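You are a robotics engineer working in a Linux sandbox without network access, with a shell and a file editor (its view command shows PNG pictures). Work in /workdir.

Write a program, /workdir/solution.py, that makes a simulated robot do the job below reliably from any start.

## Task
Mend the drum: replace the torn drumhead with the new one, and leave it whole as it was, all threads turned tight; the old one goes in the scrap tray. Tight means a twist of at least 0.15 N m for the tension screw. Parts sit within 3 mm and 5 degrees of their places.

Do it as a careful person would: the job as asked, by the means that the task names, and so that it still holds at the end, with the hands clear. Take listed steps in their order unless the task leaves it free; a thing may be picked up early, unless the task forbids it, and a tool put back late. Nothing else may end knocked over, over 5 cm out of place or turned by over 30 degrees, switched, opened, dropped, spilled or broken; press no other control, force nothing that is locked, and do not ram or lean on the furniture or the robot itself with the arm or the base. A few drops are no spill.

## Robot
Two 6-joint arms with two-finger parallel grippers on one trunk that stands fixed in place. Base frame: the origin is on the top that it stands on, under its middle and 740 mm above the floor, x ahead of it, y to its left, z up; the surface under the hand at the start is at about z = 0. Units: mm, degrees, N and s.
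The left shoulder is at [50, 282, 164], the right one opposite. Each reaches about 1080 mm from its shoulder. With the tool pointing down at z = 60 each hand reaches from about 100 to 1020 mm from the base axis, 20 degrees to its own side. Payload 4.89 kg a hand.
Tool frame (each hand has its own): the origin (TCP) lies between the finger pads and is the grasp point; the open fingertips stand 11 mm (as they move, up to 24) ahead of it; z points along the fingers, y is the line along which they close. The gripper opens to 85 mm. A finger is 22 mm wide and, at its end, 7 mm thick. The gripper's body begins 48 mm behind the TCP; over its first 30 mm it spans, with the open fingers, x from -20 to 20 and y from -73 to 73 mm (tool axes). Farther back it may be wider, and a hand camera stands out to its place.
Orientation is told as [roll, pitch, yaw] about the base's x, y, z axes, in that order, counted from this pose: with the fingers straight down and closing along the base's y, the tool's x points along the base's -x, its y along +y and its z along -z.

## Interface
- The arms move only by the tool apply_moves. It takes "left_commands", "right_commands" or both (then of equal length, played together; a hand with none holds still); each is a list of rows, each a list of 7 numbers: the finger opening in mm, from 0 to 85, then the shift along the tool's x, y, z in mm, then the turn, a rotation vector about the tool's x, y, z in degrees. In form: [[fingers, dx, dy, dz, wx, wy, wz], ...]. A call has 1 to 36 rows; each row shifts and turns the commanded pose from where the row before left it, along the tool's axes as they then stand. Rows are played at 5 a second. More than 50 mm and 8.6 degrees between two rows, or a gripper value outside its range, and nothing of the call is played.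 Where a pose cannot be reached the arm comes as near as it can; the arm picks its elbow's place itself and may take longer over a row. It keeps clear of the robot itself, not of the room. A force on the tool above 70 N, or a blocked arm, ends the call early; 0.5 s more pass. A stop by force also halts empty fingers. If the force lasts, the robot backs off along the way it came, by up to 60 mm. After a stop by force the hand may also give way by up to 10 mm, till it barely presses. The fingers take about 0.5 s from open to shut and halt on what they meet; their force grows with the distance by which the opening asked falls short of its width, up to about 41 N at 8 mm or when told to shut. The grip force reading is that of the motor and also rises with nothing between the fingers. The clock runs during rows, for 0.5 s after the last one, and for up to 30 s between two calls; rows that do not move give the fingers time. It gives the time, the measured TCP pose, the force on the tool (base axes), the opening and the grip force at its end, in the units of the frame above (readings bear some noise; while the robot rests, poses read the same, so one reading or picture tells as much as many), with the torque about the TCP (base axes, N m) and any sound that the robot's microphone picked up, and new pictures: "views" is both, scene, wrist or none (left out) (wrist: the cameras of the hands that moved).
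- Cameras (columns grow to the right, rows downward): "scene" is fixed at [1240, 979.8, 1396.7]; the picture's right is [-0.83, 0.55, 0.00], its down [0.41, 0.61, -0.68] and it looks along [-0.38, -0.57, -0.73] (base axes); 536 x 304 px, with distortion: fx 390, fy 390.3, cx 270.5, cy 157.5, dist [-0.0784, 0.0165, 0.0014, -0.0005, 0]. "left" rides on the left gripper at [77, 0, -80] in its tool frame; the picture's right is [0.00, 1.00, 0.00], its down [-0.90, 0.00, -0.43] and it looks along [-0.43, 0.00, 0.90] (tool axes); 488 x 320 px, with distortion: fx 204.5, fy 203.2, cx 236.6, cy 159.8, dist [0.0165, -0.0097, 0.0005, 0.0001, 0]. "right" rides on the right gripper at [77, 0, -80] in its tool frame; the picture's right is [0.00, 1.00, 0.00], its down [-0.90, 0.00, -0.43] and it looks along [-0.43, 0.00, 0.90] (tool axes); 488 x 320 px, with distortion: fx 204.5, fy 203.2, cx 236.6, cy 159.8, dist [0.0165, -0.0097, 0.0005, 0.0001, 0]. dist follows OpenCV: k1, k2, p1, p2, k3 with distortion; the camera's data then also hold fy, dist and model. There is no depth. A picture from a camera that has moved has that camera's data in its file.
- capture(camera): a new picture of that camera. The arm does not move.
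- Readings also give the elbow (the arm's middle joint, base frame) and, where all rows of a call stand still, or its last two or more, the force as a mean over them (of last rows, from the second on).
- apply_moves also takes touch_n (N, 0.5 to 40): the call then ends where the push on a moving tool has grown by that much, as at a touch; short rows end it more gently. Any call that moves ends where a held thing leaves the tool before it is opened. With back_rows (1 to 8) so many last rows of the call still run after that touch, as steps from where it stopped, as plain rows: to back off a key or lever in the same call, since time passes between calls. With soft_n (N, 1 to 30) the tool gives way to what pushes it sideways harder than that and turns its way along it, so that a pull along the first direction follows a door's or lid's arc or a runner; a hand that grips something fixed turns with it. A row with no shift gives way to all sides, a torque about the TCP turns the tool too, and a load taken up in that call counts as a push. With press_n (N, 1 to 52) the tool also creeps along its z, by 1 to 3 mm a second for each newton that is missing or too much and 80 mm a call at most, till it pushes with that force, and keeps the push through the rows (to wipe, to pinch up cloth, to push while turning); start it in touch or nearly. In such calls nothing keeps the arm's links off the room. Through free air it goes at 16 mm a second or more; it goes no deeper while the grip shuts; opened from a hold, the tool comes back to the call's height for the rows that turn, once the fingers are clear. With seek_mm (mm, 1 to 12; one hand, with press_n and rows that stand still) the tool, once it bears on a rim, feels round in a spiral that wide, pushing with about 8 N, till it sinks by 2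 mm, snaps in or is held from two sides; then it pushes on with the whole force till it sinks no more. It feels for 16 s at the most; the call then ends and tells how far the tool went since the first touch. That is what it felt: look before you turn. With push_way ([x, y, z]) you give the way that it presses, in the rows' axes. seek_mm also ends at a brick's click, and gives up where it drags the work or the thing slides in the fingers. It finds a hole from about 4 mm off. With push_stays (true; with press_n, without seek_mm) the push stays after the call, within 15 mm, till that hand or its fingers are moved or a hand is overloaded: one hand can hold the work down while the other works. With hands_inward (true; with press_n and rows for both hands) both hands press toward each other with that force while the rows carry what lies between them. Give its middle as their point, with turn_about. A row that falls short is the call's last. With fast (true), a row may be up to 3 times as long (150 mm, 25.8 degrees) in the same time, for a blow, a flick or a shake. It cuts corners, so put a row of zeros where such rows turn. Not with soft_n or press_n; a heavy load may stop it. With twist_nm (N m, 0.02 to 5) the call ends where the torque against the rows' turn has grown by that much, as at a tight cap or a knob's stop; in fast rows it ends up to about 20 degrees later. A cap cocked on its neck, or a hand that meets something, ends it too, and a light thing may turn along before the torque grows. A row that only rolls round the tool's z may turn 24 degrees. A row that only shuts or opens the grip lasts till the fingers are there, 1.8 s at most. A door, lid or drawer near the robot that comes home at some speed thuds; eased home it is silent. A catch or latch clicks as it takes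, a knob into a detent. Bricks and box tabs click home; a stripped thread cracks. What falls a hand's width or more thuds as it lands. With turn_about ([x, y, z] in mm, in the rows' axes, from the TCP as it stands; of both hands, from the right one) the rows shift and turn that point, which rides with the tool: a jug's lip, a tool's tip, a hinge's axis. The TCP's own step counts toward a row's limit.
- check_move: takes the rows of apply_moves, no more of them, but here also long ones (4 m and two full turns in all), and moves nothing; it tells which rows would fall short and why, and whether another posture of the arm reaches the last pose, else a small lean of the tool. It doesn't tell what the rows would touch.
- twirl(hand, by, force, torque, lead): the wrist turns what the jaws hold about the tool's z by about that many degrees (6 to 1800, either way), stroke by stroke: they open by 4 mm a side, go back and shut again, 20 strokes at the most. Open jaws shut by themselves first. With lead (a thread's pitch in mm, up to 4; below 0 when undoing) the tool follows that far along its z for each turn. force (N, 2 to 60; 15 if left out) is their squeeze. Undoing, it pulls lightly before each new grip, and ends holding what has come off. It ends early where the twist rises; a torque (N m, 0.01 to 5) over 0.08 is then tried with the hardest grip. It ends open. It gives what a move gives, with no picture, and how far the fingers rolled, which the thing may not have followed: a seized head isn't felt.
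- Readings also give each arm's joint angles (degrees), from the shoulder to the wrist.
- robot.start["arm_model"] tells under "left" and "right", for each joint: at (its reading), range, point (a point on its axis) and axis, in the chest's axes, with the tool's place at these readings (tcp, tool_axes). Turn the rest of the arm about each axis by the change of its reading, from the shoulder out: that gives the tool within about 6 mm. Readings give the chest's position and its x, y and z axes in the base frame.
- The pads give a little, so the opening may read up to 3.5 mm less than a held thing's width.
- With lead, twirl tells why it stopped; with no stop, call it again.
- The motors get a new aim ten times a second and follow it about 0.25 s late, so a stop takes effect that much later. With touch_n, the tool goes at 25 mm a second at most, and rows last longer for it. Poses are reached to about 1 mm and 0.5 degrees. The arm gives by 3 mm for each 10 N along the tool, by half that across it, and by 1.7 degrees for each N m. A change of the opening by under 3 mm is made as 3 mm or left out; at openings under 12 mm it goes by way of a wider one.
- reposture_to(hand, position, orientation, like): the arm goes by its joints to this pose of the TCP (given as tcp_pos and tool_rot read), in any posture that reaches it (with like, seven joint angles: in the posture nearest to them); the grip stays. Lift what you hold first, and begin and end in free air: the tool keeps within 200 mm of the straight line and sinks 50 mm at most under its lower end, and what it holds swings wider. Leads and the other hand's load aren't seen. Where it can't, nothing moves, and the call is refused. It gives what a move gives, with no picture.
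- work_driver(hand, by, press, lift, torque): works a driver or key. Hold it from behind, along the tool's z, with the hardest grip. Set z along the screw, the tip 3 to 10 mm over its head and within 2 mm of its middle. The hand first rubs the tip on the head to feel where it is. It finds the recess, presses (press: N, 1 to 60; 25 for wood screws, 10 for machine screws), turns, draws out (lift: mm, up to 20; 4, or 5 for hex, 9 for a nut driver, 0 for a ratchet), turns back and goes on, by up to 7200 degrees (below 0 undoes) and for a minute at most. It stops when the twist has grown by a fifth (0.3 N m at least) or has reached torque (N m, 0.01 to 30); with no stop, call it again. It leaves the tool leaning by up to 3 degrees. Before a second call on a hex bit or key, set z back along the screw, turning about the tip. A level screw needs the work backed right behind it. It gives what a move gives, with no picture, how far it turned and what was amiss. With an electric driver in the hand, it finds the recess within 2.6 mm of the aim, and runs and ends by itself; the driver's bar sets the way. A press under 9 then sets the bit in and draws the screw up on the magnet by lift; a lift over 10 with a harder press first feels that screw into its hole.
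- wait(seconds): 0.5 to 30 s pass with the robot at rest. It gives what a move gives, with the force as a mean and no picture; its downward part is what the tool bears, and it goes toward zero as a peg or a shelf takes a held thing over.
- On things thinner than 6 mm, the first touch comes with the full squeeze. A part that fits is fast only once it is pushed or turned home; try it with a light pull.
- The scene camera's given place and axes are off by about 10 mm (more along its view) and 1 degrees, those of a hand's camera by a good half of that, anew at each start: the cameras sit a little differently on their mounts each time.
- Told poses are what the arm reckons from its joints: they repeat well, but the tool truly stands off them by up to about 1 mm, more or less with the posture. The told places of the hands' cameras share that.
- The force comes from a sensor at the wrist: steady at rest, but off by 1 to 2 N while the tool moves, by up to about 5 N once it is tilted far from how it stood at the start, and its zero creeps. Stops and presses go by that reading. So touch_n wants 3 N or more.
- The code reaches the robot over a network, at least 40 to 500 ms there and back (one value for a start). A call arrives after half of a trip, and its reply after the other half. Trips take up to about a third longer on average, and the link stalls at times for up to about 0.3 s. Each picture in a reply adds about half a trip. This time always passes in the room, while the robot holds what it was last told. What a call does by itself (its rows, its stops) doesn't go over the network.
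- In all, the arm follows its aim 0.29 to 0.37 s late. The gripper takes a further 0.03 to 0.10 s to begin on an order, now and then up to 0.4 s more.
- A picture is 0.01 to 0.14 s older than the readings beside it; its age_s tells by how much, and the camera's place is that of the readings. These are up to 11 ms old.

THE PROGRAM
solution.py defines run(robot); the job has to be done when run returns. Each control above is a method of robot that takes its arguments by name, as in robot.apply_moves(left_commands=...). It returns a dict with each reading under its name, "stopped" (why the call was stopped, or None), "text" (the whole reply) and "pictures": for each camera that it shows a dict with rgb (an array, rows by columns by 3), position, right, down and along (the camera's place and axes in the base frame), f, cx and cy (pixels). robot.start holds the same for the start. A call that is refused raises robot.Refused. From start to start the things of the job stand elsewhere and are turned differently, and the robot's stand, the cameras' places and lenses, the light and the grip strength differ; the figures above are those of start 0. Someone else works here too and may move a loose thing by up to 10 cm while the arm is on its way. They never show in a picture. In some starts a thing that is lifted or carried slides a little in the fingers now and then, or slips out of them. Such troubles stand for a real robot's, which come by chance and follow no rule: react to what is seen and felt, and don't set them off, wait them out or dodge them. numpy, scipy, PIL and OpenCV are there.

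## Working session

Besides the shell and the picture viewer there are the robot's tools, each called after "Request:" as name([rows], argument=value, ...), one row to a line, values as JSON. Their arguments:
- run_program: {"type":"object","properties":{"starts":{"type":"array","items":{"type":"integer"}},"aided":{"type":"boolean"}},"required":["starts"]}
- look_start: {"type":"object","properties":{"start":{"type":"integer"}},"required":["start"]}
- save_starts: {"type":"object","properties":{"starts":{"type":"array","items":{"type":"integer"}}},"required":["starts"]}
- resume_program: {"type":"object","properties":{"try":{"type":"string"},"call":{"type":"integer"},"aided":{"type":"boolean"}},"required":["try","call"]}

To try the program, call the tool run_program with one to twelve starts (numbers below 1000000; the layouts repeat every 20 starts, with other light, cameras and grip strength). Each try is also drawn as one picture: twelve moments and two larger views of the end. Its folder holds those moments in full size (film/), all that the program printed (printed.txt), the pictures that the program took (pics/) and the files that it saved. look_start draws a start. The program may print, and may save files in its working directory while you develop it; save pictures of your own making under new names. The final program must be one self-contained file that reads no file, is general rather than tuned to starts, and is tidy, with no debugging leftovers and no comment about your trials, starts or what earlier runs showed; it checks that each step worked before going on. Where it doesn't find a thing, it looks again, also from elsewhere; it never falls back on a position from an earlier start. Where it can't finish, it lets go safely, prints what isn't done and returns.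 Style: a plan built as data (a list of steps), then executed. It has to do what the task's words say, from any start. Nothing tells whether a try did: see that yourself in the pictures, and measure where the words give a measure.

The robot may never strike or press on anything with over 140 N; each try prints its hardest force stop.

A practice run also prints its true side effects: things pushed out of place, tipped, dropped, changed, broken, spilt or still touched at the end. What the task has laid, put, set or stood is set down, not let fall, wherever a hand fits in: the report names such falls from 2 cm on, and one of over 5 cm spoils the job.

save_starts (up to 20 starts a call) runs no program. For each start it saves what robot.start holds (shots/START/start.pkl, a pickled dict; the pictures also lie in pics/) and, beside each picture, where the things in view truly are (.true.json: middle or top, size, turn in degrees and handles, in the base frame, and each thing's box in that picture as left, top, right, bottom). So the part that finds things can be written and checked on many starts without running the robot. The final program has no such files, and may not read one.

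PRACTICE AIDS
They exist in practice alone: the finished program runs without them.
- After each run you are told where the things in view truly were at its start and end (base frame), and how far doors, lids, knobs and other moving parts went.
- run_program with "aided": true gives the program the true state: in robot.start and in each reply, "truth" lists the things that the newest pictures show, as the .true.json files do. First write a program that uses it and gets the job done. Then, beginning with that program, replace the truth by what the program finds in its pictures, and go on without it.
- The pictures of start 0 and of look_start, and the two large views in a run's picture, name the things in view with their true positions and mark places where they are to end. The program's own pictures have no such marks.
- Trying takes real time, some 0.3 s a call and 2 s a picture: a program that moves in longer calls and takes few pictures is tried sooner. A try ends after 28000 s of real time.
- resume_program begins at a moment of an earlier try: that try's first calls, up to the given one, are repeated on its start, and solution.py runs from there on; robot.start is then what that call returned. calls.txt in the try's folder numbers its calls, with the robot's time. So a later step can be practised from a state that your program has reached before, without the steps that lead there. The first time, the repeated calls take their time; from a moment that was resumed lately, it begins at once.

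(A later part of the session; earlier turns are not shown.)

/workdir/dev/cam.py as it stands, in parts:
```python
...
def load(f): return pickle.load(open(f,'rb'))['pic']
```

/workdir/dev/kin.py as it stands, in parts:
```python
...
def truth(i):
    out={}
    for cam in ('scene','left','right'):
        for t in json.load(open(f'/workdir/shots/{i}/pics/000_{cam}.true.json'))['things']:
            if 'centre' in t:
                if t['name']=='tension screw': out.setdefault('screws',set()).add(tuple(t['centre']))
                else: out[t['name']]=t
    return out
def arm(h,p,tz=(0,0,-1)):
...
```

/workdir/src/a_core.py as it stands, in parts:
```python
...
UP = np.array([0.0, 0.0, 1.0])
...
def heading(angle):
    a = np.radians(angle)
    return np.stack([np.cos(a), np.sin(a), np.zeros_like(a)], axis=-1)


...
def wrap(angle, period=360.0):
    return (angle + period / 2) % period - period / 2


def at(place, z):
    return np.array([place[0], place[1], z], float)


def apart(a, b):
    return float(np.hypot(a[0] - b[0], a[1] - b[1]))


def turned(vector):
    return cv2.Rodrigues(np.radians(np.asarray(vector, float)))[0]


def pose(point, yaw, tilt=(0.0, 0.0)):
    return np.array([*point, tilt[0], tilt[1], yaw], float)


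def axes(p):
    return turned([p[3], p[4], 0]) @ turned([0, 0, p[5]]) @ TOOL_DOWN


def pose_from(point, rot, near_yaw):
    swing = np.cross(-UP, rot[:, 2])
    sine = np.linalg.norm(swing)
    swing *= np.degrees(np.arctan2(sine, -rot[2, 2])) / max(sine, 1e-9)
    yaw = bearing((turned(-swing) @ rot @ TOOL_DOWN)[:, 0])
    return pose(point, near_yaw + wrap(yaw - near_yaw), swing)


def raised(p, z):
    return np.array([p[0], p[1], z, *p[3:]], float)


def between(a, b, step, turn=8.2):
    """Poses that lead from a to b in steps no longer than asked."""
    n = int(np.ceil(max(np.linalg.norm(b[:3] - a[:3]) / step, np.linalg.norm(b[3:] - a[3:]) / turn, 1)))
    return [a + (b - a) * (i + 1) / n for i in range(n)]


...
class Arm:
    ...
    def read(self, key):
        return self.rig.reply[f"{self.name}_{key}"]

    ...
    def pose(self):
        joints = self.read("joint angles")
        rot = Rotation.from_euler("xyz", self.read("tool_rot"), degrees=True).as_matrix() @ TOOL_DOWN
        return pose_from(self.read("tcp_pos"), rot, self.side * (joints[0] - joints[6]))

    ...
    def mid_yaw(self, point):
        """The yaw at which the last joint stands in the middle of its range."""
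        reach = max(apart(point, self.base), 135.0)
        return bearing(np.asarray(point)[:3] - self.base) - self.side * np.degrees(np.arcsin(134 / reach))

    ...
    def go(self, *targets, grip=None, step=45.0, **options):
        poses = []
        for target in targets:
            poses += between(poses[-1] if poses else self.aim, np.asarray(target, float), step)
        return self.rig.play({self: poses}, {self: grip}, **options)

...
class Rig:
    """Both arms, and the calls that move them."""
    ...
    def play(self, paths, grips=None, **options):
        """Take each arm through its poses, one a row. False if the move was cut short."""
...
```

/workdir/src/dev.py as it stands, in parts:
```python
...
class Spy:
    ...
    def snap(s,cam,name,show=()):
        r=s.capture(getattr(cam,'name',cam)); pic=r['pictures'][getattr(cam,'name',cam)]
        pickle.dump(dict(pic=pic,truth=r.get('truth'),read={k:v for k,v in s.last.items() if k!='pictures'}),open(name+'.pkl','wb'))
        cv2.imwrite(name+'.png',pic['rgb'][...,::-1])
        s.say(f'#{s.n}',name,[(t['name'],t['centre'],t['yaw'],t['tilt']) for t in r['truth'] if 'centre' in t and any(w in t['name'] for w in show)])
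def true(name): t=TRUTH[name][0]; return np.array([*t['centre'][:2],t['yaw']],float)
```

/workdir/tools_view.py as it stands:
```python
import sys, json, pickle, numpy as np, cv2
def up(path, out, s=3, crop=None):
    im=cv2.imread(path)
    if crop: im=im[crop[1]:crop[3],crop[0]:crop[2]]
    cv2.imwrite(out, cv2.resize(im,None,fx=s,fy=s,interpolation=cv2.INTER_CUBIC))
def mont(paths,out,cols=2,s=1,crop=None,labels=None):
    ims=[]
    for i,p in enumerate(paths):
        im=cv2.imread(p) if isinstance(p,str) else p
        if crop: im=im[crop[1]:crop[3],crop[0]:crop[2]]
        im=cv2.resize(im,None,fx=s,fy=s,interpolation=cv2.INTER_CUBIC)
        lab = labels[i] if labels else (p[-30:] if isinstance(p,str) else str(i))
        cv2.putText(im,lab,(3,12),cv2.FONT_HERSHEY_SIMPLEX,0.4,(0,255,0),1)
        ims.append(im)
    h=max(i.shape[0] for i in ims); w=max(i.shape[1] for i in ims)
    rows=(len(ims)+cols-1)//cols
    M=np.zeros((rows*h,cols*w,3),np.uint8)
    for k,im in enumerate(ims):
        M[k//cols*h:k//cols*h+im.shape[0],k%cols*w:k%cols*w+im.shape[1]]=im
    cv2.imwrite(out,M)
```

```bash
cd /workdir; cut -c1-210 runs/011_start0/log.txt; python -c "
from tools_view import *
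d='runs/011_start0/'
N=['hoop_on','hoop_held','hoop_parked','old_on','pre','lift170','pre_s','lift_s']
mont([d+n+'.png' for n in N],'v/a.png',cols=3,s=1.0,labels=N)
"
```

```text
#1 t=359.3 r [576.8, -158.7, 259.7] [0.3, -0.2, 0.7] F [0.2, 0.3, 0.0] T [-0.04, 0.03, -0.01] o 25.6 0.0 
#2 t=361.0 r [430.0, -290.3, 299.7] [0.3, -0.3, 0.2] F [0.6, 0.2, 0.2] T [-0.02, 0.09, 0.0] o 25.6 0.0 
#3 s0 [('small drum', [575.0, -76.0, 50.0], 91.0, 0), ('drum hoop', [575.0, -76.0, 102.0], 91.0, 0)]
#4 t=362.3 l [574.9, 63.9, 259.8] [-0.5, -49.4, -89.6] F [1.8, -1.2, 0.5] T [0.14, 0.16, -0.19] o 36.0 0.0 
#5 t=364.4 l [574.6, -76.2, 260.0] [0.0, 0.3, -90.0] F [-0.7, 0.0, 0.1] T [-0.02, -0.09, 0.0] o 84.8 0.0 
#6 hoop_on [('small drum', [575.0, -76.0, 50.0], 91.0, 0), ('drum hoop', [575.0, -76.0, 102.0], 91.0, 0)]
#7 t=367.8 l [573.5, 6.4, 200.2] [-0.1, 0.1, 0.9] F [-0.6, -1.1, -0.1] T [0.15, -0.07, -0.01] o 25.6 0.0 
#8 t=368.9 l [574.0, 6.0, 141.9] [-0.1, 0.1, 0.8] F [-0.5, -0.5, 1.0] T [0.07, -0.06, 0.0] o 25.6 0.0 
#9 t=369.8 l [573.9, 6.1, 142.2] [-0.1, 0.1, 0.8] F [-0.6, -0.5, 0.8] T [0.08, -0.07, 0.0] o 25.6 0.0 
#10 t=370.7 l [573.9, 6.1, 142.2] [-0.1, 0.1, 0.8] F [-0.7, -0.4, 0.7] T [0.06, -0.1, 0.01] o 25.6 0.0 
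#11 t=371.7 l [573.9, 6.1, 142.2] [-0.1, 0.1, 0.8] F [-0.4, -0.1, 1.0] T [0.01, -0.05, 0.0] o 25.6 0.0 
#12 t=372.8 l [575.0, 6.3, 142.2] [-0.1, 0.1, 0.8] F [-1.2, -0.2, 0.2] T [0.03, -0.19, 0.0] o 25.6 0.1 
#13 t=373.7 l [575.0, 6.3, 142.3] [-0.1, 0.1, 0.8] F [-1.1, 0.0, 0.0] T [0.0, -0.16, 0.01] o 25.6 0.0 
#14 t=374.6 l [575.0, 6.3, 142.3] [-0.1, 0.1, 0.8] F [-1.1, -0.3, 0.4] T [0.05, -0.16, 0.01] o 25.6 0.0 
#15 t=375.6 l [574.2, 6.8, 142.0] [-0.1, 0.1, 0.8] F [-1.2, -0.4, 0.1] T [0.04, -0.17, 0.0] o 25.6 0.1 
#16 t=376.5 l [574.2, 6.8, 142.0] [-0.1, 0.1, 0.8] F [-0.5, -0.4, 0.3] T [0.06, -0.08, 0.01] o 25.6 0.0 
#17 t=377.4 l [574.2, 6.8, 141.9] [-0.1, 0.1, 0.8] F [-1.0, -0.2, 0.3] T [0.02, -0.14, 0.0] o 25.6 0.1 
#18 t=378.3 l [574.2, 6.8, 141.9] [-0.1, 0.1, 0.8] F [-0.7, -0.3, 0.5] T [0.03, -0.09, 0.01] o 25.6 0.1 
#19 t=379.2 l [574.2, 6.8, 142.0] [-0.1, 0.1, 0.8] F [-0.4, -0.1, 0.1] T [0.0, -0.06, 0.01] o 25.6 0.1 
#20 t=380.2 l [573.5, 7.6, 142.2] [-0.1, 0.1, 0.8] F [-0.8, -0.3, 0.3] T [0.04, -0.11, 0.01] o 25.6 0.0 
#21 t=381.1 l [573.5, 7.6, 142.1] [-0.1, 0.1, 0.8] F [-0.8, -0.1, 0.7] T [0.01, -0.12, 0.01] o 25.6 0.0 
#22 t=382.0 l [573.5, 7.6, 142.1] [-0.1, 0.1, 0.8] F [-1.0, -0.4, 0.3] T [0.05, -0.14, 0.01] o 25.6 0.1 
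#23 t=383.0 l [573.7, 5.8, 141.9] [-0.1, 0.1, 0.8] F [-1.0, 0.2, 0.0] T [-0.02, -0.14, 0.01] o 25.6 0.1 
#24 t=383.9 l [573.8, 5.8, 142.0] [-0.1, 0.1, 0.8] F [-0.6, -0.1, 0.1] T [0.0, -0.08, 0.01] o 25.6 0.1 
#25 t=385.6 l [574.1, 5.8, 126.1] [-0.1, 0.1, 0.8] F [-0.2, 0.2, 1.3] T [-0.02, -0.04, 0.01] o 25.6 0.0 {'touch_n': 4} stopped in row 1 (left hand): TOUCH
#26 t=386.5 l [573.8, 5.8, 126.8] [-0.1, 0.1, 0.8] F [-0.7, -0.6, 0.1] T [0.08, -0.1, 0.01] o 25.6 0.1 
#27 t=388.0 l [573.8, 5.8, 126.9] [-0.1, 0.1, 0.8] F [-0.56, -0.25, 0.75] T [0.15, -0.21, -0.01] o 4.8 38.5 
#28 t=389.4 l [573.8, 5.8, 126.9] [-0.1, 0.0, 0.8] F [-0.81, -0.13, 1.14] T [0.01, 0.03, 0.03] o 4.8 38.0 
#29 t=391.3 l [573.4, 6.3, 156.9] [0.2, 0.1, 0.8] F [-0.9, -0.5, -1.8] T [0.21, -0.13, -0.01] o 4.8 38.8 
#30 t=392.4 l [573.8, 6.1, 220.0] [0.2, 0.1, 0.8] F [-0.8, -0.1, -1.2] T [0.15, -0.11, 0.0] o 4.8 38.1 
#31 t=393.8 l [573.8, 6.1, 219.8] [0.2, 0.1, 0.8] F [-0.98, 0.22, -1.45] T [0.12, -0.11, 0.01] o 4.8 38.9 
#32 hoop_held [('small drum', [575.0, -76.0, 50.0], 91.0, 0), ('drum hoop', [575.0, -75.0, 193.0], 91.0, 1)]
#33 t=397.1 l [325.1, 278.7, 219.4] [0.4, -0.1, -90.2] F [-0.9, -0.2, -1.3] T [0.03, -0.28, 0.0] o 4.8 39.0 
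#34 t=398.6 l [324.9, 279.4, 50.2] [0.3, 0.0, -90.1] F [0.1, -0.4, -1.4] T [0.05, -0.14, 0.01] o 4.8 38.5 
#35 t=399.9 l [325.2, 279.5, 49.8] [0.2, 0.0, -90.1] F [-0.28, -0.52, -1.41] T [0.07, -0.21, 0.01] o 4.8 38.0 
#36 t=401.6 l [326.2, 279.3, 34.7] [0.0, 0.0, -90.1] F [-0.3, 0.5, -0.5] T [-0.09, -0.12, 0.01] o 4.8 39.0 {'touch_n': 5} stopped in row 1 (left hand): TOUCH
#37 t=402.9 l [326.0, 279.3, 35.0] [0.1, 0.0, -90.1] F [-0.64, 0.45, -0.62] T [-0.09, -0.14, 0.01] o 4.8 38.7 
#38 t=404.3 l [326.1, 279.2, 33.9] [0.1, 0.0, -90.1] F [-0.78, 0.14, 0.5] T [-0.01, -0.14, 0.0] o 24.8 0.0 
#39 t=405.8 l [325.3, 279.1, 199.5] [0.2, 0.0, -90.1] F [-0.5, -0.1, 0.7] T [0.0, -0.05, -0.02] o 24.8 0.3 
#40 t=407.0 l [259.4, 279.8, 199.3] [0.2, 0.0, -90.0] F [-0.5, -0.7, 0.5] T [0.1, -0.07, 0.0] o 85.2 0.2 
#41 hoop_parked [('drum hoop', [244.0, 279.0, 10.0], 0.0, 0)]
#42 t=408.3 l [258.9, 279.7, 259.4] [0.1, 0.0, -90.0] F [-0.6, 0.3, 0.3] T [-0.05, -0.08, 0.0] o 85.2 0.1 
#43 t=411.3 l [574.8, -75.6, 259.1] [0.0, 0.0, -90.1] F [-1.0, 0.0, 0.5] T [0.0, -0.14, -0.01] o 85.2 0.1 
#44 old_on [('small drum', [575.0, -76.0, 50.0], 91.0, 0), ('torn drumhead', [575.0, -76.0, 92.0], 91.0, 0)]
#45 t=414.4 l [574.8, 29.4, 198.7] [0.0, -0.1, -90.0] F [-0.8, -0.5, 0.1] T [0.07, -0.13, 0.0] o 22.3 0.1 
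#45 t=414.4 r [575.2, -178.5, 200.0] [0.1, 0.0, -89.7] F [0.0, 0.0, 0.2] T [0.02, -0.02, 0.01] o 22.3 0.1 
#46 t=415.8 l [575.0, 29.5, 103.0] [0.0, 0.0, -90.0] F [-0.5, -0.5, 0.5] T [0.08, -0.07, 0.0] o 22.3 0.0 
#46 t=415.8 r [575.2, -178.5, 104.3] [0.1, 0.2, -89.6] F [0.4, 0.0, 0.7] T [0.02, 0.04, 0.04] o 22.3 0.1 
#47 pre [('small drum', [575.0, -76.0, 50.0], 91.0, 0), ('torn drumhead', [575.0, -76.0, 92.0], 91.0, 0)]
#48 pre_s []
#49 t=417.0 l [575.8, 22.6, 103.8] [0.0, 0.0, -90.0] F [-0.5, -0.2, 0.5] T [0.03, -0.06, -0.01] o 22.3 0.0 
#49 t=417.0 r [575.4, -171.7, 104.9] [0.2, 0.2, -89.6] F [0.1, -0.4, 0.2] T [0.07, -0.01, 0.01] o 22.3 0.1 
#50 t=418.4 l [575.8, 22.8, 103.6] [0.0, 0.0, -90.0] F [-0.46, -0.29, 0.39] T [0.02, -0.07, 0.0] o 22.3 0.1 
#50 t=418.4 r [575.4, -171.6, 104.9] [0.2, 0.2, -89.6] F [0.23, -0.41, 0.27] T [0.03, 0.0, 0.0] o 22.3 0.0 
#51 t=419.3 l [575.2, 21.7, 103.6] [0.0, 0.0, -90.0] F [-0.8, -0.5, 0.6] T [0.07, -0.11, 0.0] o 22.3 0.1 
#51 t=419.3 r [575.4, -171.6, 104.9] [0.2, 0.2, -89.6] F [0.2, -0.5, 0.2] T [0.08, 0.01, 0.01] o 22.3 0.0 
#52 t=420.6 l [575.2, 21.7, 103.6] [0.0, 0.0, -90.0] F [-0.66, -0.36, 0.52] T [0.03, -0.04, 0.01] o 22.3 0.0 
#52 t=420.6 r [575.4, -171.6, 104.9] [0.2, 0.2, -89.6] F [0.24, -0.4, 0.26] T [0.07, 0.0, 0.01] o 22.3 0.0 
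#53 t=421.5 l [575.1, 20.4, 103.6] [0.0, 0.0, -90.0] F [-0.9, -0.3, 0.7] T [0.04, -0.13, 0.0] o 22.3 0.1 
#53 t=421.5 r [575.2, -170.2, 104.8] [0.2, 0.2, -89.6] F [0.5, -0.7, 0.2] T [0.09, 0.05, 0.02] o 22.3 0.1 
#54 t=422.9 l [575.1, 20.4, 103.6] [0.0, 0.0, -90.0] F [-0.8, -0.28, 0.52] T [0.05, -0.14, 0.0] o 22.3 0.1 
#54 t=422.9 r [575.2, -170.3, 104.8] [0.2, 0.2, -89.6] F [0.46, -0.65, 0.21] T [0.12, 0.04, 0.01] o 22.3 0.0 
#55 t=423.8 l [574.7, 19.9, 103.5] [0.0, 0.0, -90.0] F [-1.0, 0.7, 0.7] T [0.06, -0.14, 0.01] o 22.3 0.1 
#55 t=423.8 r [575.3, -169.3, 104.7] [0.2, 0.1, -89.7] F [1.2, -3.0, -0.8] T [0.03, 0.06, 0.0] o 22.3 0.3 
#56 t=425.1 l [575.5, 19.7, 103.6] [0.0, 0.0, -90.1] F [-0.77, 1.66, 0.54] T [0.13, -0.03, -0.01] o 22.3 0.0 
#56 t=425.1 r [575.3, -169.4, 104.7] [0.2, 0.1, -89.7] F [0.84, -3.41, -0.38] T [0.01, 0.08, -0.02] o 22.3 0.0 
#57 t=426.1 l [575.5, 19.6, 103.7] [0.0, 0.1, -90.0] F [-0.9, 4.5, 0.9] T [0.15, -0.04, -0.03] o 22.3 0.0 
#57 t=426.1 r [575.1, -169.3, 104.7] [0.2, 0.0, -89.7] F [0.7, -5.7, 0.1] T [0.02, 0.03, -0.03] o 22.3 0.3 
#58 t=427.4 l [575.5, 19.6, 103.7] [0.0, 0.1, -90.0] F [-0.84, 4.36, 0.9] T [0.17, -0.02, -0.03] o 22.3 0.1 
#58 t=427.4 r [575.1, -169.3, 104.7] [0.2, 0.0, -89.7] F [0.85, -5.48, 0.09] T [0.01, 0.05, -0.03] o 22.3 0.6 
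#59 t=428.3 l [575.3, 19.6, 107.1] [-0.1, 0.2, -90.0] F [-0.3, 3.5, 0.2] T [0.13, -0.02, -0.03] o 22.3 0.1 
#59 t=428.3 r [574.6, -169.1, 107.4] [0.2, 0.0, -89.7] F [0.4, -4.0, -0.7] T [-0.07, 0.02, -0.01] o 22.3 0.1 
#60 t=429.7 l [575.2, 19.4, 107.0] [-0.1, 0.1, -90.0] F [-0.49, 3.44, 0.17] T [0.14, -0.04, -0.03] o 22.3 0.2 
#60 t=429.7 r [574.9, -169.3, 107.8] [0.1, 0.0, -89.7] F [0.53, -4.25, -0.49] T [0.01, 0.03, -0.02] o 22.3 0.2 
#61 lift108 [('small drum', [575.0, -76.0, 50.0], 91.0, 0), ('torn drumhead', [575.0, -75.0, 95.0], 90.0, 0)]
#62 t=430.9 l [575.4, 19.3, 113.3] [0.0, 0.2, -90.0] F [-0.7, 4.3, 0.6] T [0.2, -0.05, -0.03] o 22.3 0.0 
#62 t=430.9 r [575.1, -169.5, 115.1] [0.2, -0.1, -89.7] F [0.9, -5.4, -0.6] T [-0.04, 0.08, -0.03] o 22.3 0.2 
#63 t=432.3 l [575.4, 19.2, 113.3] [0.0, 0.2, -90.0] F [-0.74, 4.25, 0.47] T [0.2, -0.13, -0.03] o 22.3 0.0 
#63 t=432.3 r [575.0, -169.5, 115.1] [0.2, 0.0, -89.7] F [0.73, -5.46, -0.57] T [-0.01, 0.06, -0.02] o 22.3 0.3 
#64 lift115 [('small drum', [575.0, -76.0, 50.0], 91.0, 0), ('torn drumhead', [575.0, -75.0, 102.0], 90.0, 0)]
#65 t=434.0 l [574.7, 19.7, 133.7] [0.0, 0.1, -90.0] F [-1.2, 3.7, 0.6] T [0.13, -0.15, -0.01] o 22.3 0.1 
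#65 t=434.0 r [574.7, -169.1, 134.9] [0.2, 0.0, -89.7] F [0.5, -4.4, -0.3] T [-0.01, 0.06, -0.03] o 22.3 0.0 
#66 t=435.3 l [574.7, 19.7, 133.8] [0.0, 0.1, -90.0] F [-1.1, 4.03, 0.39] T [0.07, -0.16, -0.01] o 22.3 0.1 
#66 t=435.3 r [574.7, -169.1, 134.9] [0.2, 0.0, -89.7] F [0.56, -4.38, -0.25] T [-0.02, 0.08, 0.0] o 22.3 0.5 
#67 lift135 [('small drum', [575.0, -76.0, 50.0], 91.0, 0), ('torn drumhead', [575.0, -74.0, 122.0], 91.0, 0)]
#68 t=437.6 l [575.6, 19.1, 168.7] [0.0, 0.1, -90.1] F [-1.1, 4.7, -0.1] T [0.12, -0.1, -0.03] o 22.3 0.1 
#68 t=437.6 r [574.8, -169.7, 170.4] [0.2, 0.0, -89.7] F [0.7, -5.1, -0.5] T [-0.07, 0.03, -0.06] o 22.3 0.5 
#69 t=438.9 l [575.7, 19.2, 168.7] [0.0, 0.2, -90.1] F [-0.81, 5.1, 0.05] T [0.05, -0.04, -0.03] o 22.3 0.1 
#69 t=438.9 r [574.8, -169.6, 170.5] [0.2, -0.1, -89.7] F [0.56, -5.12, -0.55] T [-0.02, 0.02, -0.05] o 22.3 0.0 
#70 lift170 [('small drum', [575.0, -76.0, 50.0], 91.0, 0), ('torn drumhead', [575.0, -75.0, 158.0], 90.0, 0)]
#71 lift_s []
```

View /workdir/v/a.png

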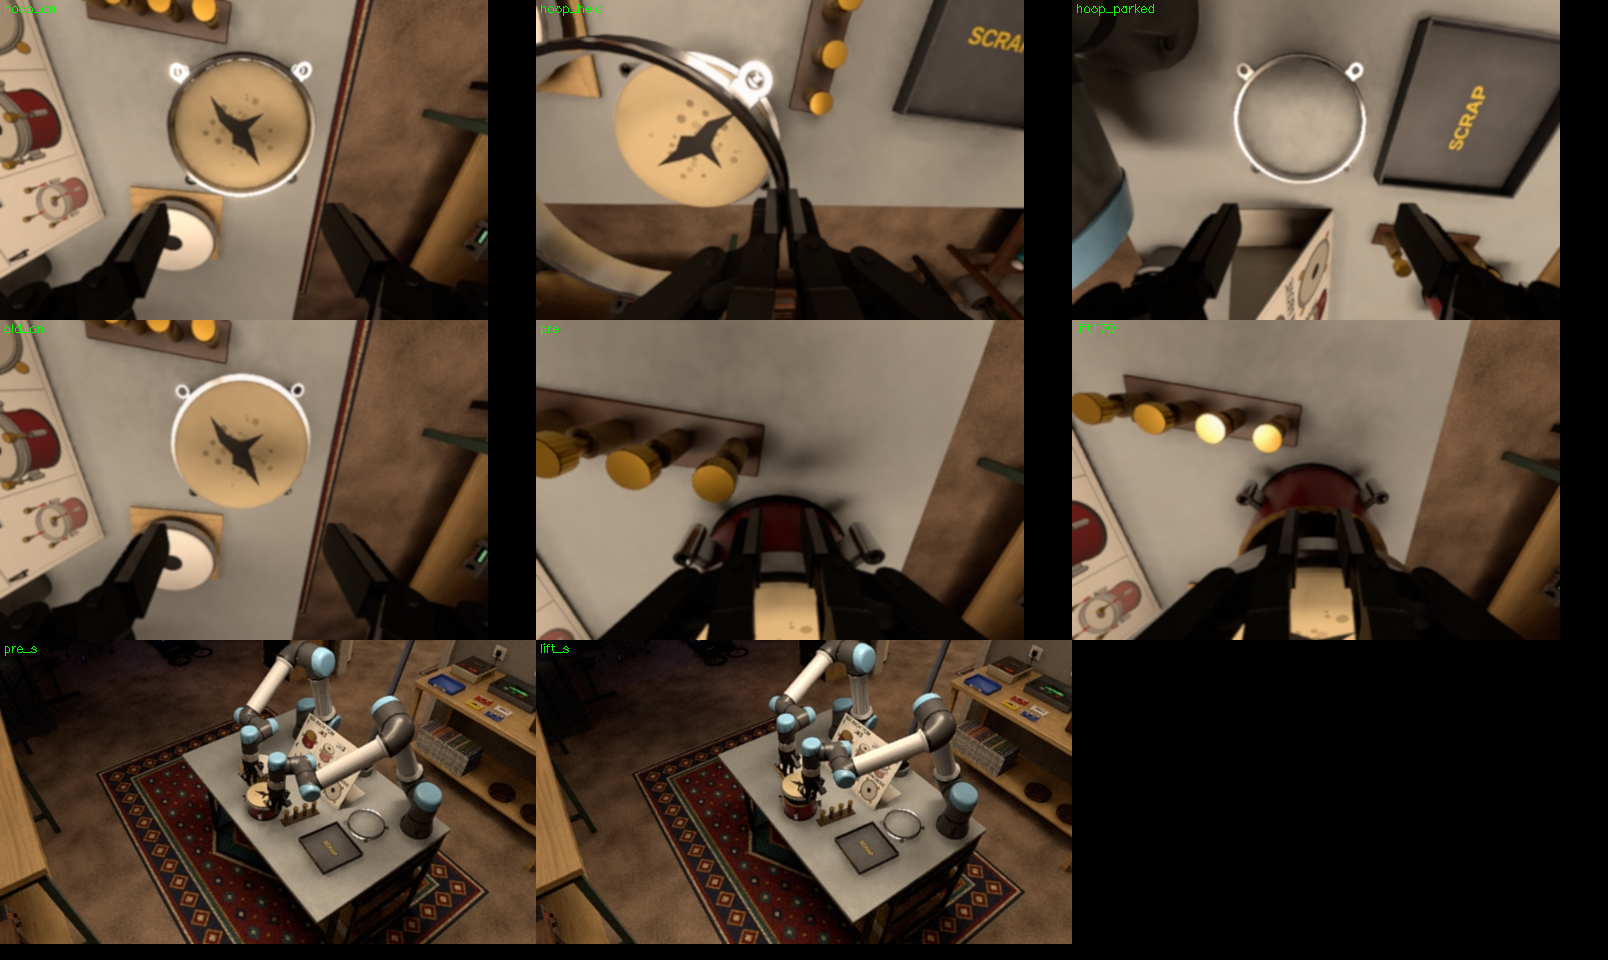

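```bash
cd /workdir; cat > src/b_plan.py <<'EOF'


# ---------------------------------------------------------------- keeping the arms clear

LEAFLET_TOP = (-45.0, 265.0)
LEAFLET_PLATES = ((96.0, 210.0), (-96.0, 170.0))
HEAD_RADIUS = 85.0
PAD_HALF = 11.0
FINGERTIP = 23.3
CLASP_OPENING = 22.0


def limbs(arm, p):
    """The arm at a pose as a row of balls (middles, radii), or None where it does not reach."""
    rot = axes(p)
    tcp, along = p[:3], rot[:, 2]
    wrist = tcp - 242 * along
    if apart(wrist, arm.base) < 200:
        return None
    ahead = heading(arm.mid_yaw(wrist))
    inward = arm.side * np.cross(UP, ahead)
    link = arm.side * np.cross(along, inward)
    link /= np.linalg.norm(link)
    span = wrist - 100 * link - 134 * inward - arm.base
    reach = np.linalg.norm(span)
    if not 150 < reach < 795:
        return None
    rise = np.arctan2(span[2], span @ ahead) + np.arccos((425**2 + reach**2 - 392**2) / (850 * reach))
    upper = np.cos(rise) * ahead + np.sin(rise) * UP
    base, elbow, hand = arm.base, arm.base + 425 * upper, arm.base + span
    parts = [
        (base + 98 * inward, base + 138 * inward, 60, 3),
        (base + 138 * inward, base + 138 * inward + 400 * upper, 53, 21),
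        (elbow + 27 * inward, elbow + 147 * inward, 55, 4),
        (elbow + 7 * inward, hand + 7 * inward, 40, 14),
        (hand - 13 * inward, hand + 127 * inward, 42, 6),
        (wrist - 110 * link, wrist + 10 * link, 42, 6),
        (wrist - 20 * along, tcp - 90 * along, 45, 8),
        (tcp + rot @ [45, 0, -85], tcp + rot @ [77, 0, -85], 25, 3),
        (tcp + rot @ [0, -35, -55], tcp + rot @ [0, 35, -55], 22, 4),
    ]
    return (np.vstack([np.linspace(a, b, n) for a, b, _, n in parts]),
            np.concatenate([np.full(n, float(r)) for _, _, r, n in parts]))


def off_leaflet(points, leaflet):
    """How far points are from the leaflet's board and from the prop behind it."""
    front, side = heading(leaflet[2] - 90), heading(leaflet[2])
    top = at(leaflet, LEAFLET_TOP[1]) + LEAFLET_TOP[0] * front
    gaps = []
    for foot, half_width in LEAFLET_PLATES:
        slope = at(leaflet, 0) + foot * front - top
        d = points - top
        nearest = (np.clip(d @ slope / (slope @ slope), 0, 1)[:, None] * slope
                   + np.clip(d @ side, -half_width, half_width)[:, None] * side)
        gaps.append(np.linalg.norm(d - nearest, axis=1))
    return np.min(gaps, axis=0)


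def room_around(body, places):
    """The least gap between an arm and the leaflet or the drum."""
    if body is None:
        return -100.0
    points, radii = body
    sideways = np.linalg.norm(points[:, :2] - places["drum"][:2], axis=1) - 104
    off_drum = np.hypot(np.maximum(sideways, 0), np.maximum(points[:, 2] - 100, 0))
    return float((np.minimum(off_leaflet(points, places["leaflet"]), off_drum) - radii).min())


def room_between(a, b):
    if a is None or b is None:
        return -100.0
    return float((np.linalg.norm(a[0][:, None] - b[0][None], axis=2) - a[1][:, None] - b[1][None]).min())


def clasp_pose(arm, middle, rim_z, line, slant, gap=0.0):
    """The pose in which the side of a hand's fingers meets a drumhead's rim.

    The left hand stands in the direction `line` from the head's middle and the right one opposite.
    A slant is (roll about that line, lean away from the head).
    """
    roll, lean = slant
    out = -arm.side * heading(line)
    rot = turned(roll * heading(line)) @ turned(lean * np.cross(UP, out)) @ axes(pose([0, 0, 0], line + 180))
    height = rim_z + (1.0 if lean > 0 else 8.0 if lean < 0 else 4.5)
    overlap = (4.0 if lean > 0 else 6.5 if lean < 0 else 3.0) + 18 * abs(np.sin(np.radians(roll)))
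    touch = at(middle, height) + (np.sqrt(HEAD_RADIUS**2 - PAD_HALF**2) + gap) * out
    point = touch - rot @ [arm.side * PAD_HALF, 0, FINGERTIP - overlap]
    return pose_from(point, rot, wrap(line + 180 - 10 * arm.side) + 10 * arm.side)
EOF
cat > dev/s4.py <<'EOF'
import sys,time; sys.path.insert(0,'/workdir/dev')
exec(open('/workdir/src/a_core.py').read()+open('/workdir/src/b_plan.py').read())
from kin import truth; from kin2 import LY
import pickle
class Rb: start=pickle.load(open('/workdir/shots/0/start.pkl','rb'))
g=Rig(Rb)
SL=[(r,l) for r in(-20,-10,0,10,20) for l in(-10,0,10)]
LINES=np.arange(50,201,10.)
def table(c,zs,places,lines):
    M=np.full((len(lines),len(SL),len(SL)),99.)
    for i,line in enumerate(lines):
      for z,gap in zs:
        B=[[limbs(a,clasp_pose(a,c,z,line,s,gap)) for s in SL] for a in g.arms]
        C=[[room_around(b,places) for b in bb] for bb in B]
        for j in range(len(SL)):
            for k in range(len(SL)):
                m=min(C[0][j],C[1][k],M[i,j,k])
                M[i,j,k]=min(m,room_between(B[0][j],B[1][k])-5) if m>-5 else m
    return M
for i in range(20):
    t0=time.time()
    T=truth(i); places=dict(leaflet=np.array([200,LY[i],90.]),drum=np.array([*T['small drum']['centre'][:2],90]))
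    nh=T['new drumhead']['centre']
    A=table(nh,[(31,7),(125,0)],places,LINES); B=table(places['drum'],[(83,7),(125,0)],places,LINES)
    cost=np.array([abs(r)*.06+abs(l)*.08 for r,l in SL])
    S=np.minimum(np.minimum(A[:,None],B[None]),16)-cost[:,None]-cost[None]-0.01*abs(LINES[:,None]-LINES[None])[...,None,None]
    a,b,j,k=np.unravel_index(S.argmax(),S.shape)
    tl=T['scrap tray']['yaw']+np.array([-45,45]); C=table(T['scrap tray']['centre'],[(5,4)],places,tl)
    print(i,LINES[a],LINES[b],SL[j],SL[k],A[a,j,k].round(),B[b,j,k].round(),'| old',B[:,7,7].max().round(),LINES[B[:,7,7].argmax()],B[:,7,6].max().round(),'tray',tl,C[:,7,7].round(),round(time.time()-t0,1),flush=True)
EOF
python dev/s4.py; tail -2 runs/011_start0/calls.txt
```

```text
0 50.0 50.0 (0, 0) (-20, -10) 16.0 20.0 | old 39.0 50.0 24.0 tray [ 38. 128.] [20. 29.] 1.8
1 130.0 50.0 (0, 10) (10, -10) 8.0 7.0 | old 18.0 50.0 21.0 tray [ 62. 152.] [47. 14.] 1.2
2 200.0 80.0 (10, 0) (0, 10) 17.0 20.0 | old 39.0 50.0 24.0 tray [ 45. 135.] [34. 24.] 1.8
3 190.0 190.0 (10, 10) (10, 0) 19.0 27.0 | old 39.0 50.0 24.0 tray [ 42. 132.] [29. 37.] 2.0
4 200.0 100.0 (10, 10) (0, 0) 17.0 18.0 | old 39.0 50.0 24.0 tray [ 51. 141.] [37. 24.] 1.6
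5 100.0 100.0 (0, 0) (0, 0) 21.0 39.0 | old 39.0 50.0 24.0 tray [ 40. 130.] [10.  8.] 2.3
6 190.0 190.0 (10, 10) (10, 0) 17.0 27.0 | old 39.0 50.0 24.0 tray [ 45. 135.] [38. 29.] 1.9
7 200.0 60.0 (20, 0) (10, 10) 12.0 12.0 | old 33.0 50.0 24.0 tray [ 51. 141.] [47. 33.] 1.3
8 200.0 70.0 (20, 0) (10, 10) 10.0 10.0 | old 27.0 50.0 24.0 tray [ 62. 152.] [47. 29.] 1.5
9 80.0 80.0 (0, 0) (0, 0) 18.0 39.0 | old 39.0 50.0 24.0 tray [ 62. 152.] [ 36. -25.] 2.3
10 50.0 50.0 (0, 0) (0, 0) 19.0 39.0 | old 39.0 50.0 24.0 tray [ 54. 144.] [30. -6.] 2.3
11 50.0 50.0 (0, 0) (-10, -10) 17.0 26.0 | old 39.0 50.0 24.0 tray [ 58. 148.] [47. 22.] 2.0
12 200.0 200.0 (20, 0) (10, 10) 17.0 20.0 | old 39.0 50.0 24.0 tray [ 70. 160.] [47.  4.] 1.7
13 190.0 70.0 (10, 0) (10, 10) 16.0 16.0 | old 39.0 50.0 24.0 tray [ 52. 142.] [38. 20.] 1.6
14 190.0 100.0 (10, 0) (10, 10) 16.0 19.0 | old 39.0 50.0 24.0 tray [ 47. 137.] [38. 29.] 1.7
15 190.0 190.0 (10, 10) (10, 0) 16.0 27.0 | old 39.0 50.0 24.0 tray [ 39. 129.] [19. 30.] 1.8
16 190.0 190.0 (10, 10) (10, 0) 13.0 27.0 | old 39.0 50.0 24.0 tray [ 55. 145.] [47. 27.] 1.8
17 190.0 190.0 (10, 10) (10, 0) 17.0 27.0 | old 39.0 50.0 24.0 tray [ 53. 143.] [38. 15.] 1.8
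18 70.0 70.0 (0, 0) (0, -10) 19.0 19.0 | old 15.0 70.0 19.0 tray [ 44. 134.] [35. 27.] 1.8
19 180.0 70.0 (0, 10) (10, 0) 17.0 19.0 | old 39.0 50.0 24.0 tray [ 50. 140.] [44. 31.] 1.7
205 439.1 s capture
206 439.2 s capture
```

```bash
cd /workdir; python - <<'EOF'
import re
s=open('src/b_plan.py').read()
s=s.replace('''    if apart(wrist, arm.base) < 200:
        return None
''','''    if apart(wrist, arm.base) < 200 or abs(p[5] - arm.mid_yaw(wrist)) > 168:
        return None
''')
old=s[s.index('def clasp_pose'):]
new='''def clasp_pose(arm, middle, rim_z, line, slant, gap=0.0):
    """The pose in which the side of a hand's fingers meets a drumhead's rim.

    The left hand stands in the direction `line` from the head's middle and the right one opposite.
    A slant is (roll about that line, lean away from the head, the tool's yaw from that line).
    """
    roll, lean, twist = slant
    out = -arm.side * heading(line)
    rot = turned(roll * heading(line)) @ turned(lean * np.cross(UP, out)) @ axes(pose([0, 0, 0], line + twist))
    height = rim_z + (1.0 if lean > 0 else 8.0 if lean < 0 else 4.5)
    overlap = (4.0 if lean > 0 else 6.5 if lean < 0 else 3.0) + 18 * abs(np.sin(np.radians(roll)))
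    touch = at(middle, height) + (np.sqrt(HEAD_RADIUS**2 - PAD_HALF**2) + gap) * out
    point = touch - rot @ [-np.sign(out @ rot[:, 0]) * PAD_HALF, 0, FINGERTIP - overlap]
    return pose_from(point, rot, line + twist)
'''
open('src/b_plan.py','w').write(s.replace(old,new))
EOF
cat > dev/e11.py <<'EOF'
def both(g,T,step=45,**k):
    n=max(len(between(a.aim,p,step)) for a,p in T.items())
    return g.play({a:[a.aim+(p-a.aim)*(i+1)/n for i in range(n)] for a,p in T.items()},**k)
def still(g): g.play({a:[a.aim]*3 for a in g.arms})
def carry(g,c0,c1,by,step=25,**k):
    n=int(np.ceil(max((np.linalg.norm(c1-c0)+np.radians(abs(by))*110)/step,abs(by)/5,1)))
    P={a:[] for a in g.arms}
    for i in range(1,n+1):
        T=turned([0,0,by*i/n])
        for a in g.arms: P[a].append(pose_from(c0+(c1-c0)*i/n+T@(a.aim[:3]-c0),T@axes(a.aim),a.aim[5]+by*i/n))
    return g.play(P,**k)
def run(robot):
    S=Spy(robot); g=Rig(S); L,R=g.left,g.right
    S.snap('scene','s0',['torn','tray']); S.snap(R,'r0',['torn','tray'])
    tr=true('scrap tray'); c=true('small drum'); nh=true('new drumhead')
    c0=at((L.aim+R.aim)/2,149)
    carry(g,c0,at(tr,149),38); still(g); S.snap(R,'r1',['torn','tray'])
    carry(g,at(tr,149),at(tr,40),0); still(g)
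    carry(g,at(tr,40),at(tr,9),0,step=10); still(g);S.snap(R,'r2',['torn','tray'])
    d=heading(128); both(g,{L:L.aim+[*(5*d),0,0,0],R:R.aim-[*(5*d),0,0,0]}); still(g)
    both(g,{a:raised(a.aim,220) for a in g.arms}); S.snap(R,'r3',['torn','tray'])
    L.go(pose([400,330,300],0),grip=85); R.go(pose(at(c,250),-45),grip=85); S.snap(R,'shell0',['small']); R.roll(45); S.snap(R,'shell1',['small']); R.roll(135); S.snap(R,'shell2',['small'])
    R.roll(0); R.go(pose([500,-290,250],0))
    L.grip=R.grip=22
    sl={L:(10,10,-180),R:(10,0,-180)}; line=190
    def T(c,z,line,gap): return {a:clasp_pose(a,c,z,line,sl[a],gap) for a in g.arms}
    both(g,{L:pose([400,0,250],0),R:T(nh,150,line,8)[R]})
    both(g,T(nh,150,line,8)); S.snap('scene','s1'); both(g,T(nh,31,line,8)); still(g); S.snap('scene','s2',['leaflet','new']); S.snap(R,'r4',['new'])
    for gap in(1,-1,-2.5,-4): both(g,T(nh,31,line,gap)); still(g)
    carry(g,at(nh,31),at(nh,130),0,step=15); still(g); S.snap(R,'r5',['new']); S.snap(L,'l5',['new'])
    carry(g,at(nh,130),at(c,130),-120); still(g); S.snap(R,'r6',['new','small']); S.snap('scene','s3',['leaflet','new'])
    carry(g,at(c,130),at(c,104),0); still(g)
    for z in(101,98,95,92,89,86,84,82):
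        carry(g,at(c,0),at(c,-3 if z>85 else -2),0); still(g); S.snap(R,'r7',['new','small'])
EOF
cat src/a_core.py src/b_plan.py src/dev.py dev/e11.py > solution.py
```

```text
(no output)
```

Request:
resume_program(try="011_start0", call=206, aided=true)

```text
start 0: the program ran to its end; ended at 517 s after 72 calls; force stops 0; side effects: tom head is still touched; picture: runs/012_start0/film.png
truly, at the start (base frame, mm): small drum middle [576.0, -76.0, 50.0], turned 91.0 degrees; new drumhead middle [446.0, -312.0, 40.0], turned 84.0 degrees; drum hoop middle [576.0, -76.0, 102.0], turned 91.0 degrees; tension screw middle [506.0, -9.0, 94.0], turned 91.0 degrees; tension screw middle [509.0, -145.0, 94.0], turned 91.0 degrees; tension screw middle [645.0, -142.0, 94.0], turned 91.0 degrees; tension screw middle [642.0, -6.0, 94.0], turned 91.0 degrees; torn drumhead middle [576.0, -76.0, 92.0], turned 91.0 degrees; scrap tray top [468.0, 286.0, 5.0], turned 83.0 degrees; scrap tray middle [468.0, 286.0, 14.0], turned 83.0 degrees; screw stand middle [466.0, 64.0, 23.0], turned 81.0 degrees; drumhead stand middle [446.0, -312.0, 24.0], turned 84.0 degrees
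truly, at the end (base frame, mm): small drum middle [575.0, -76.0, 50.0], turned 91.0 degrees; new drumhead middle [575.0, -75.0, 92.0], turned -37.0 degrees; drum hoop middle [244.0, 279.0, 10.0], turned 0.0 degrees; tension screw middle [395.0, 76.0, 41.0], turned -40.0 degrees; tension screw middle [536.0, 53.0, 43.0], turned 5.0 degrees; torn drumhead middle [465.0, 288.0, 14.0], turned 129.0 degrees; scrap tray top [466.0, 288.0, 5.0], turned 83.0 degrees; screw stand middle [466.0, 64.0, 23.0], turned 81.0 degrees; drumhead stand middle [446.0, -312.0, 24.0], turned 84.0 degrees; scrap tray middle [466.0, 288.0, 14.0], turned 83.0 degrees; drum leaflet middle [202.0, -76.0, 133.0], turned 91.0 degrees
```

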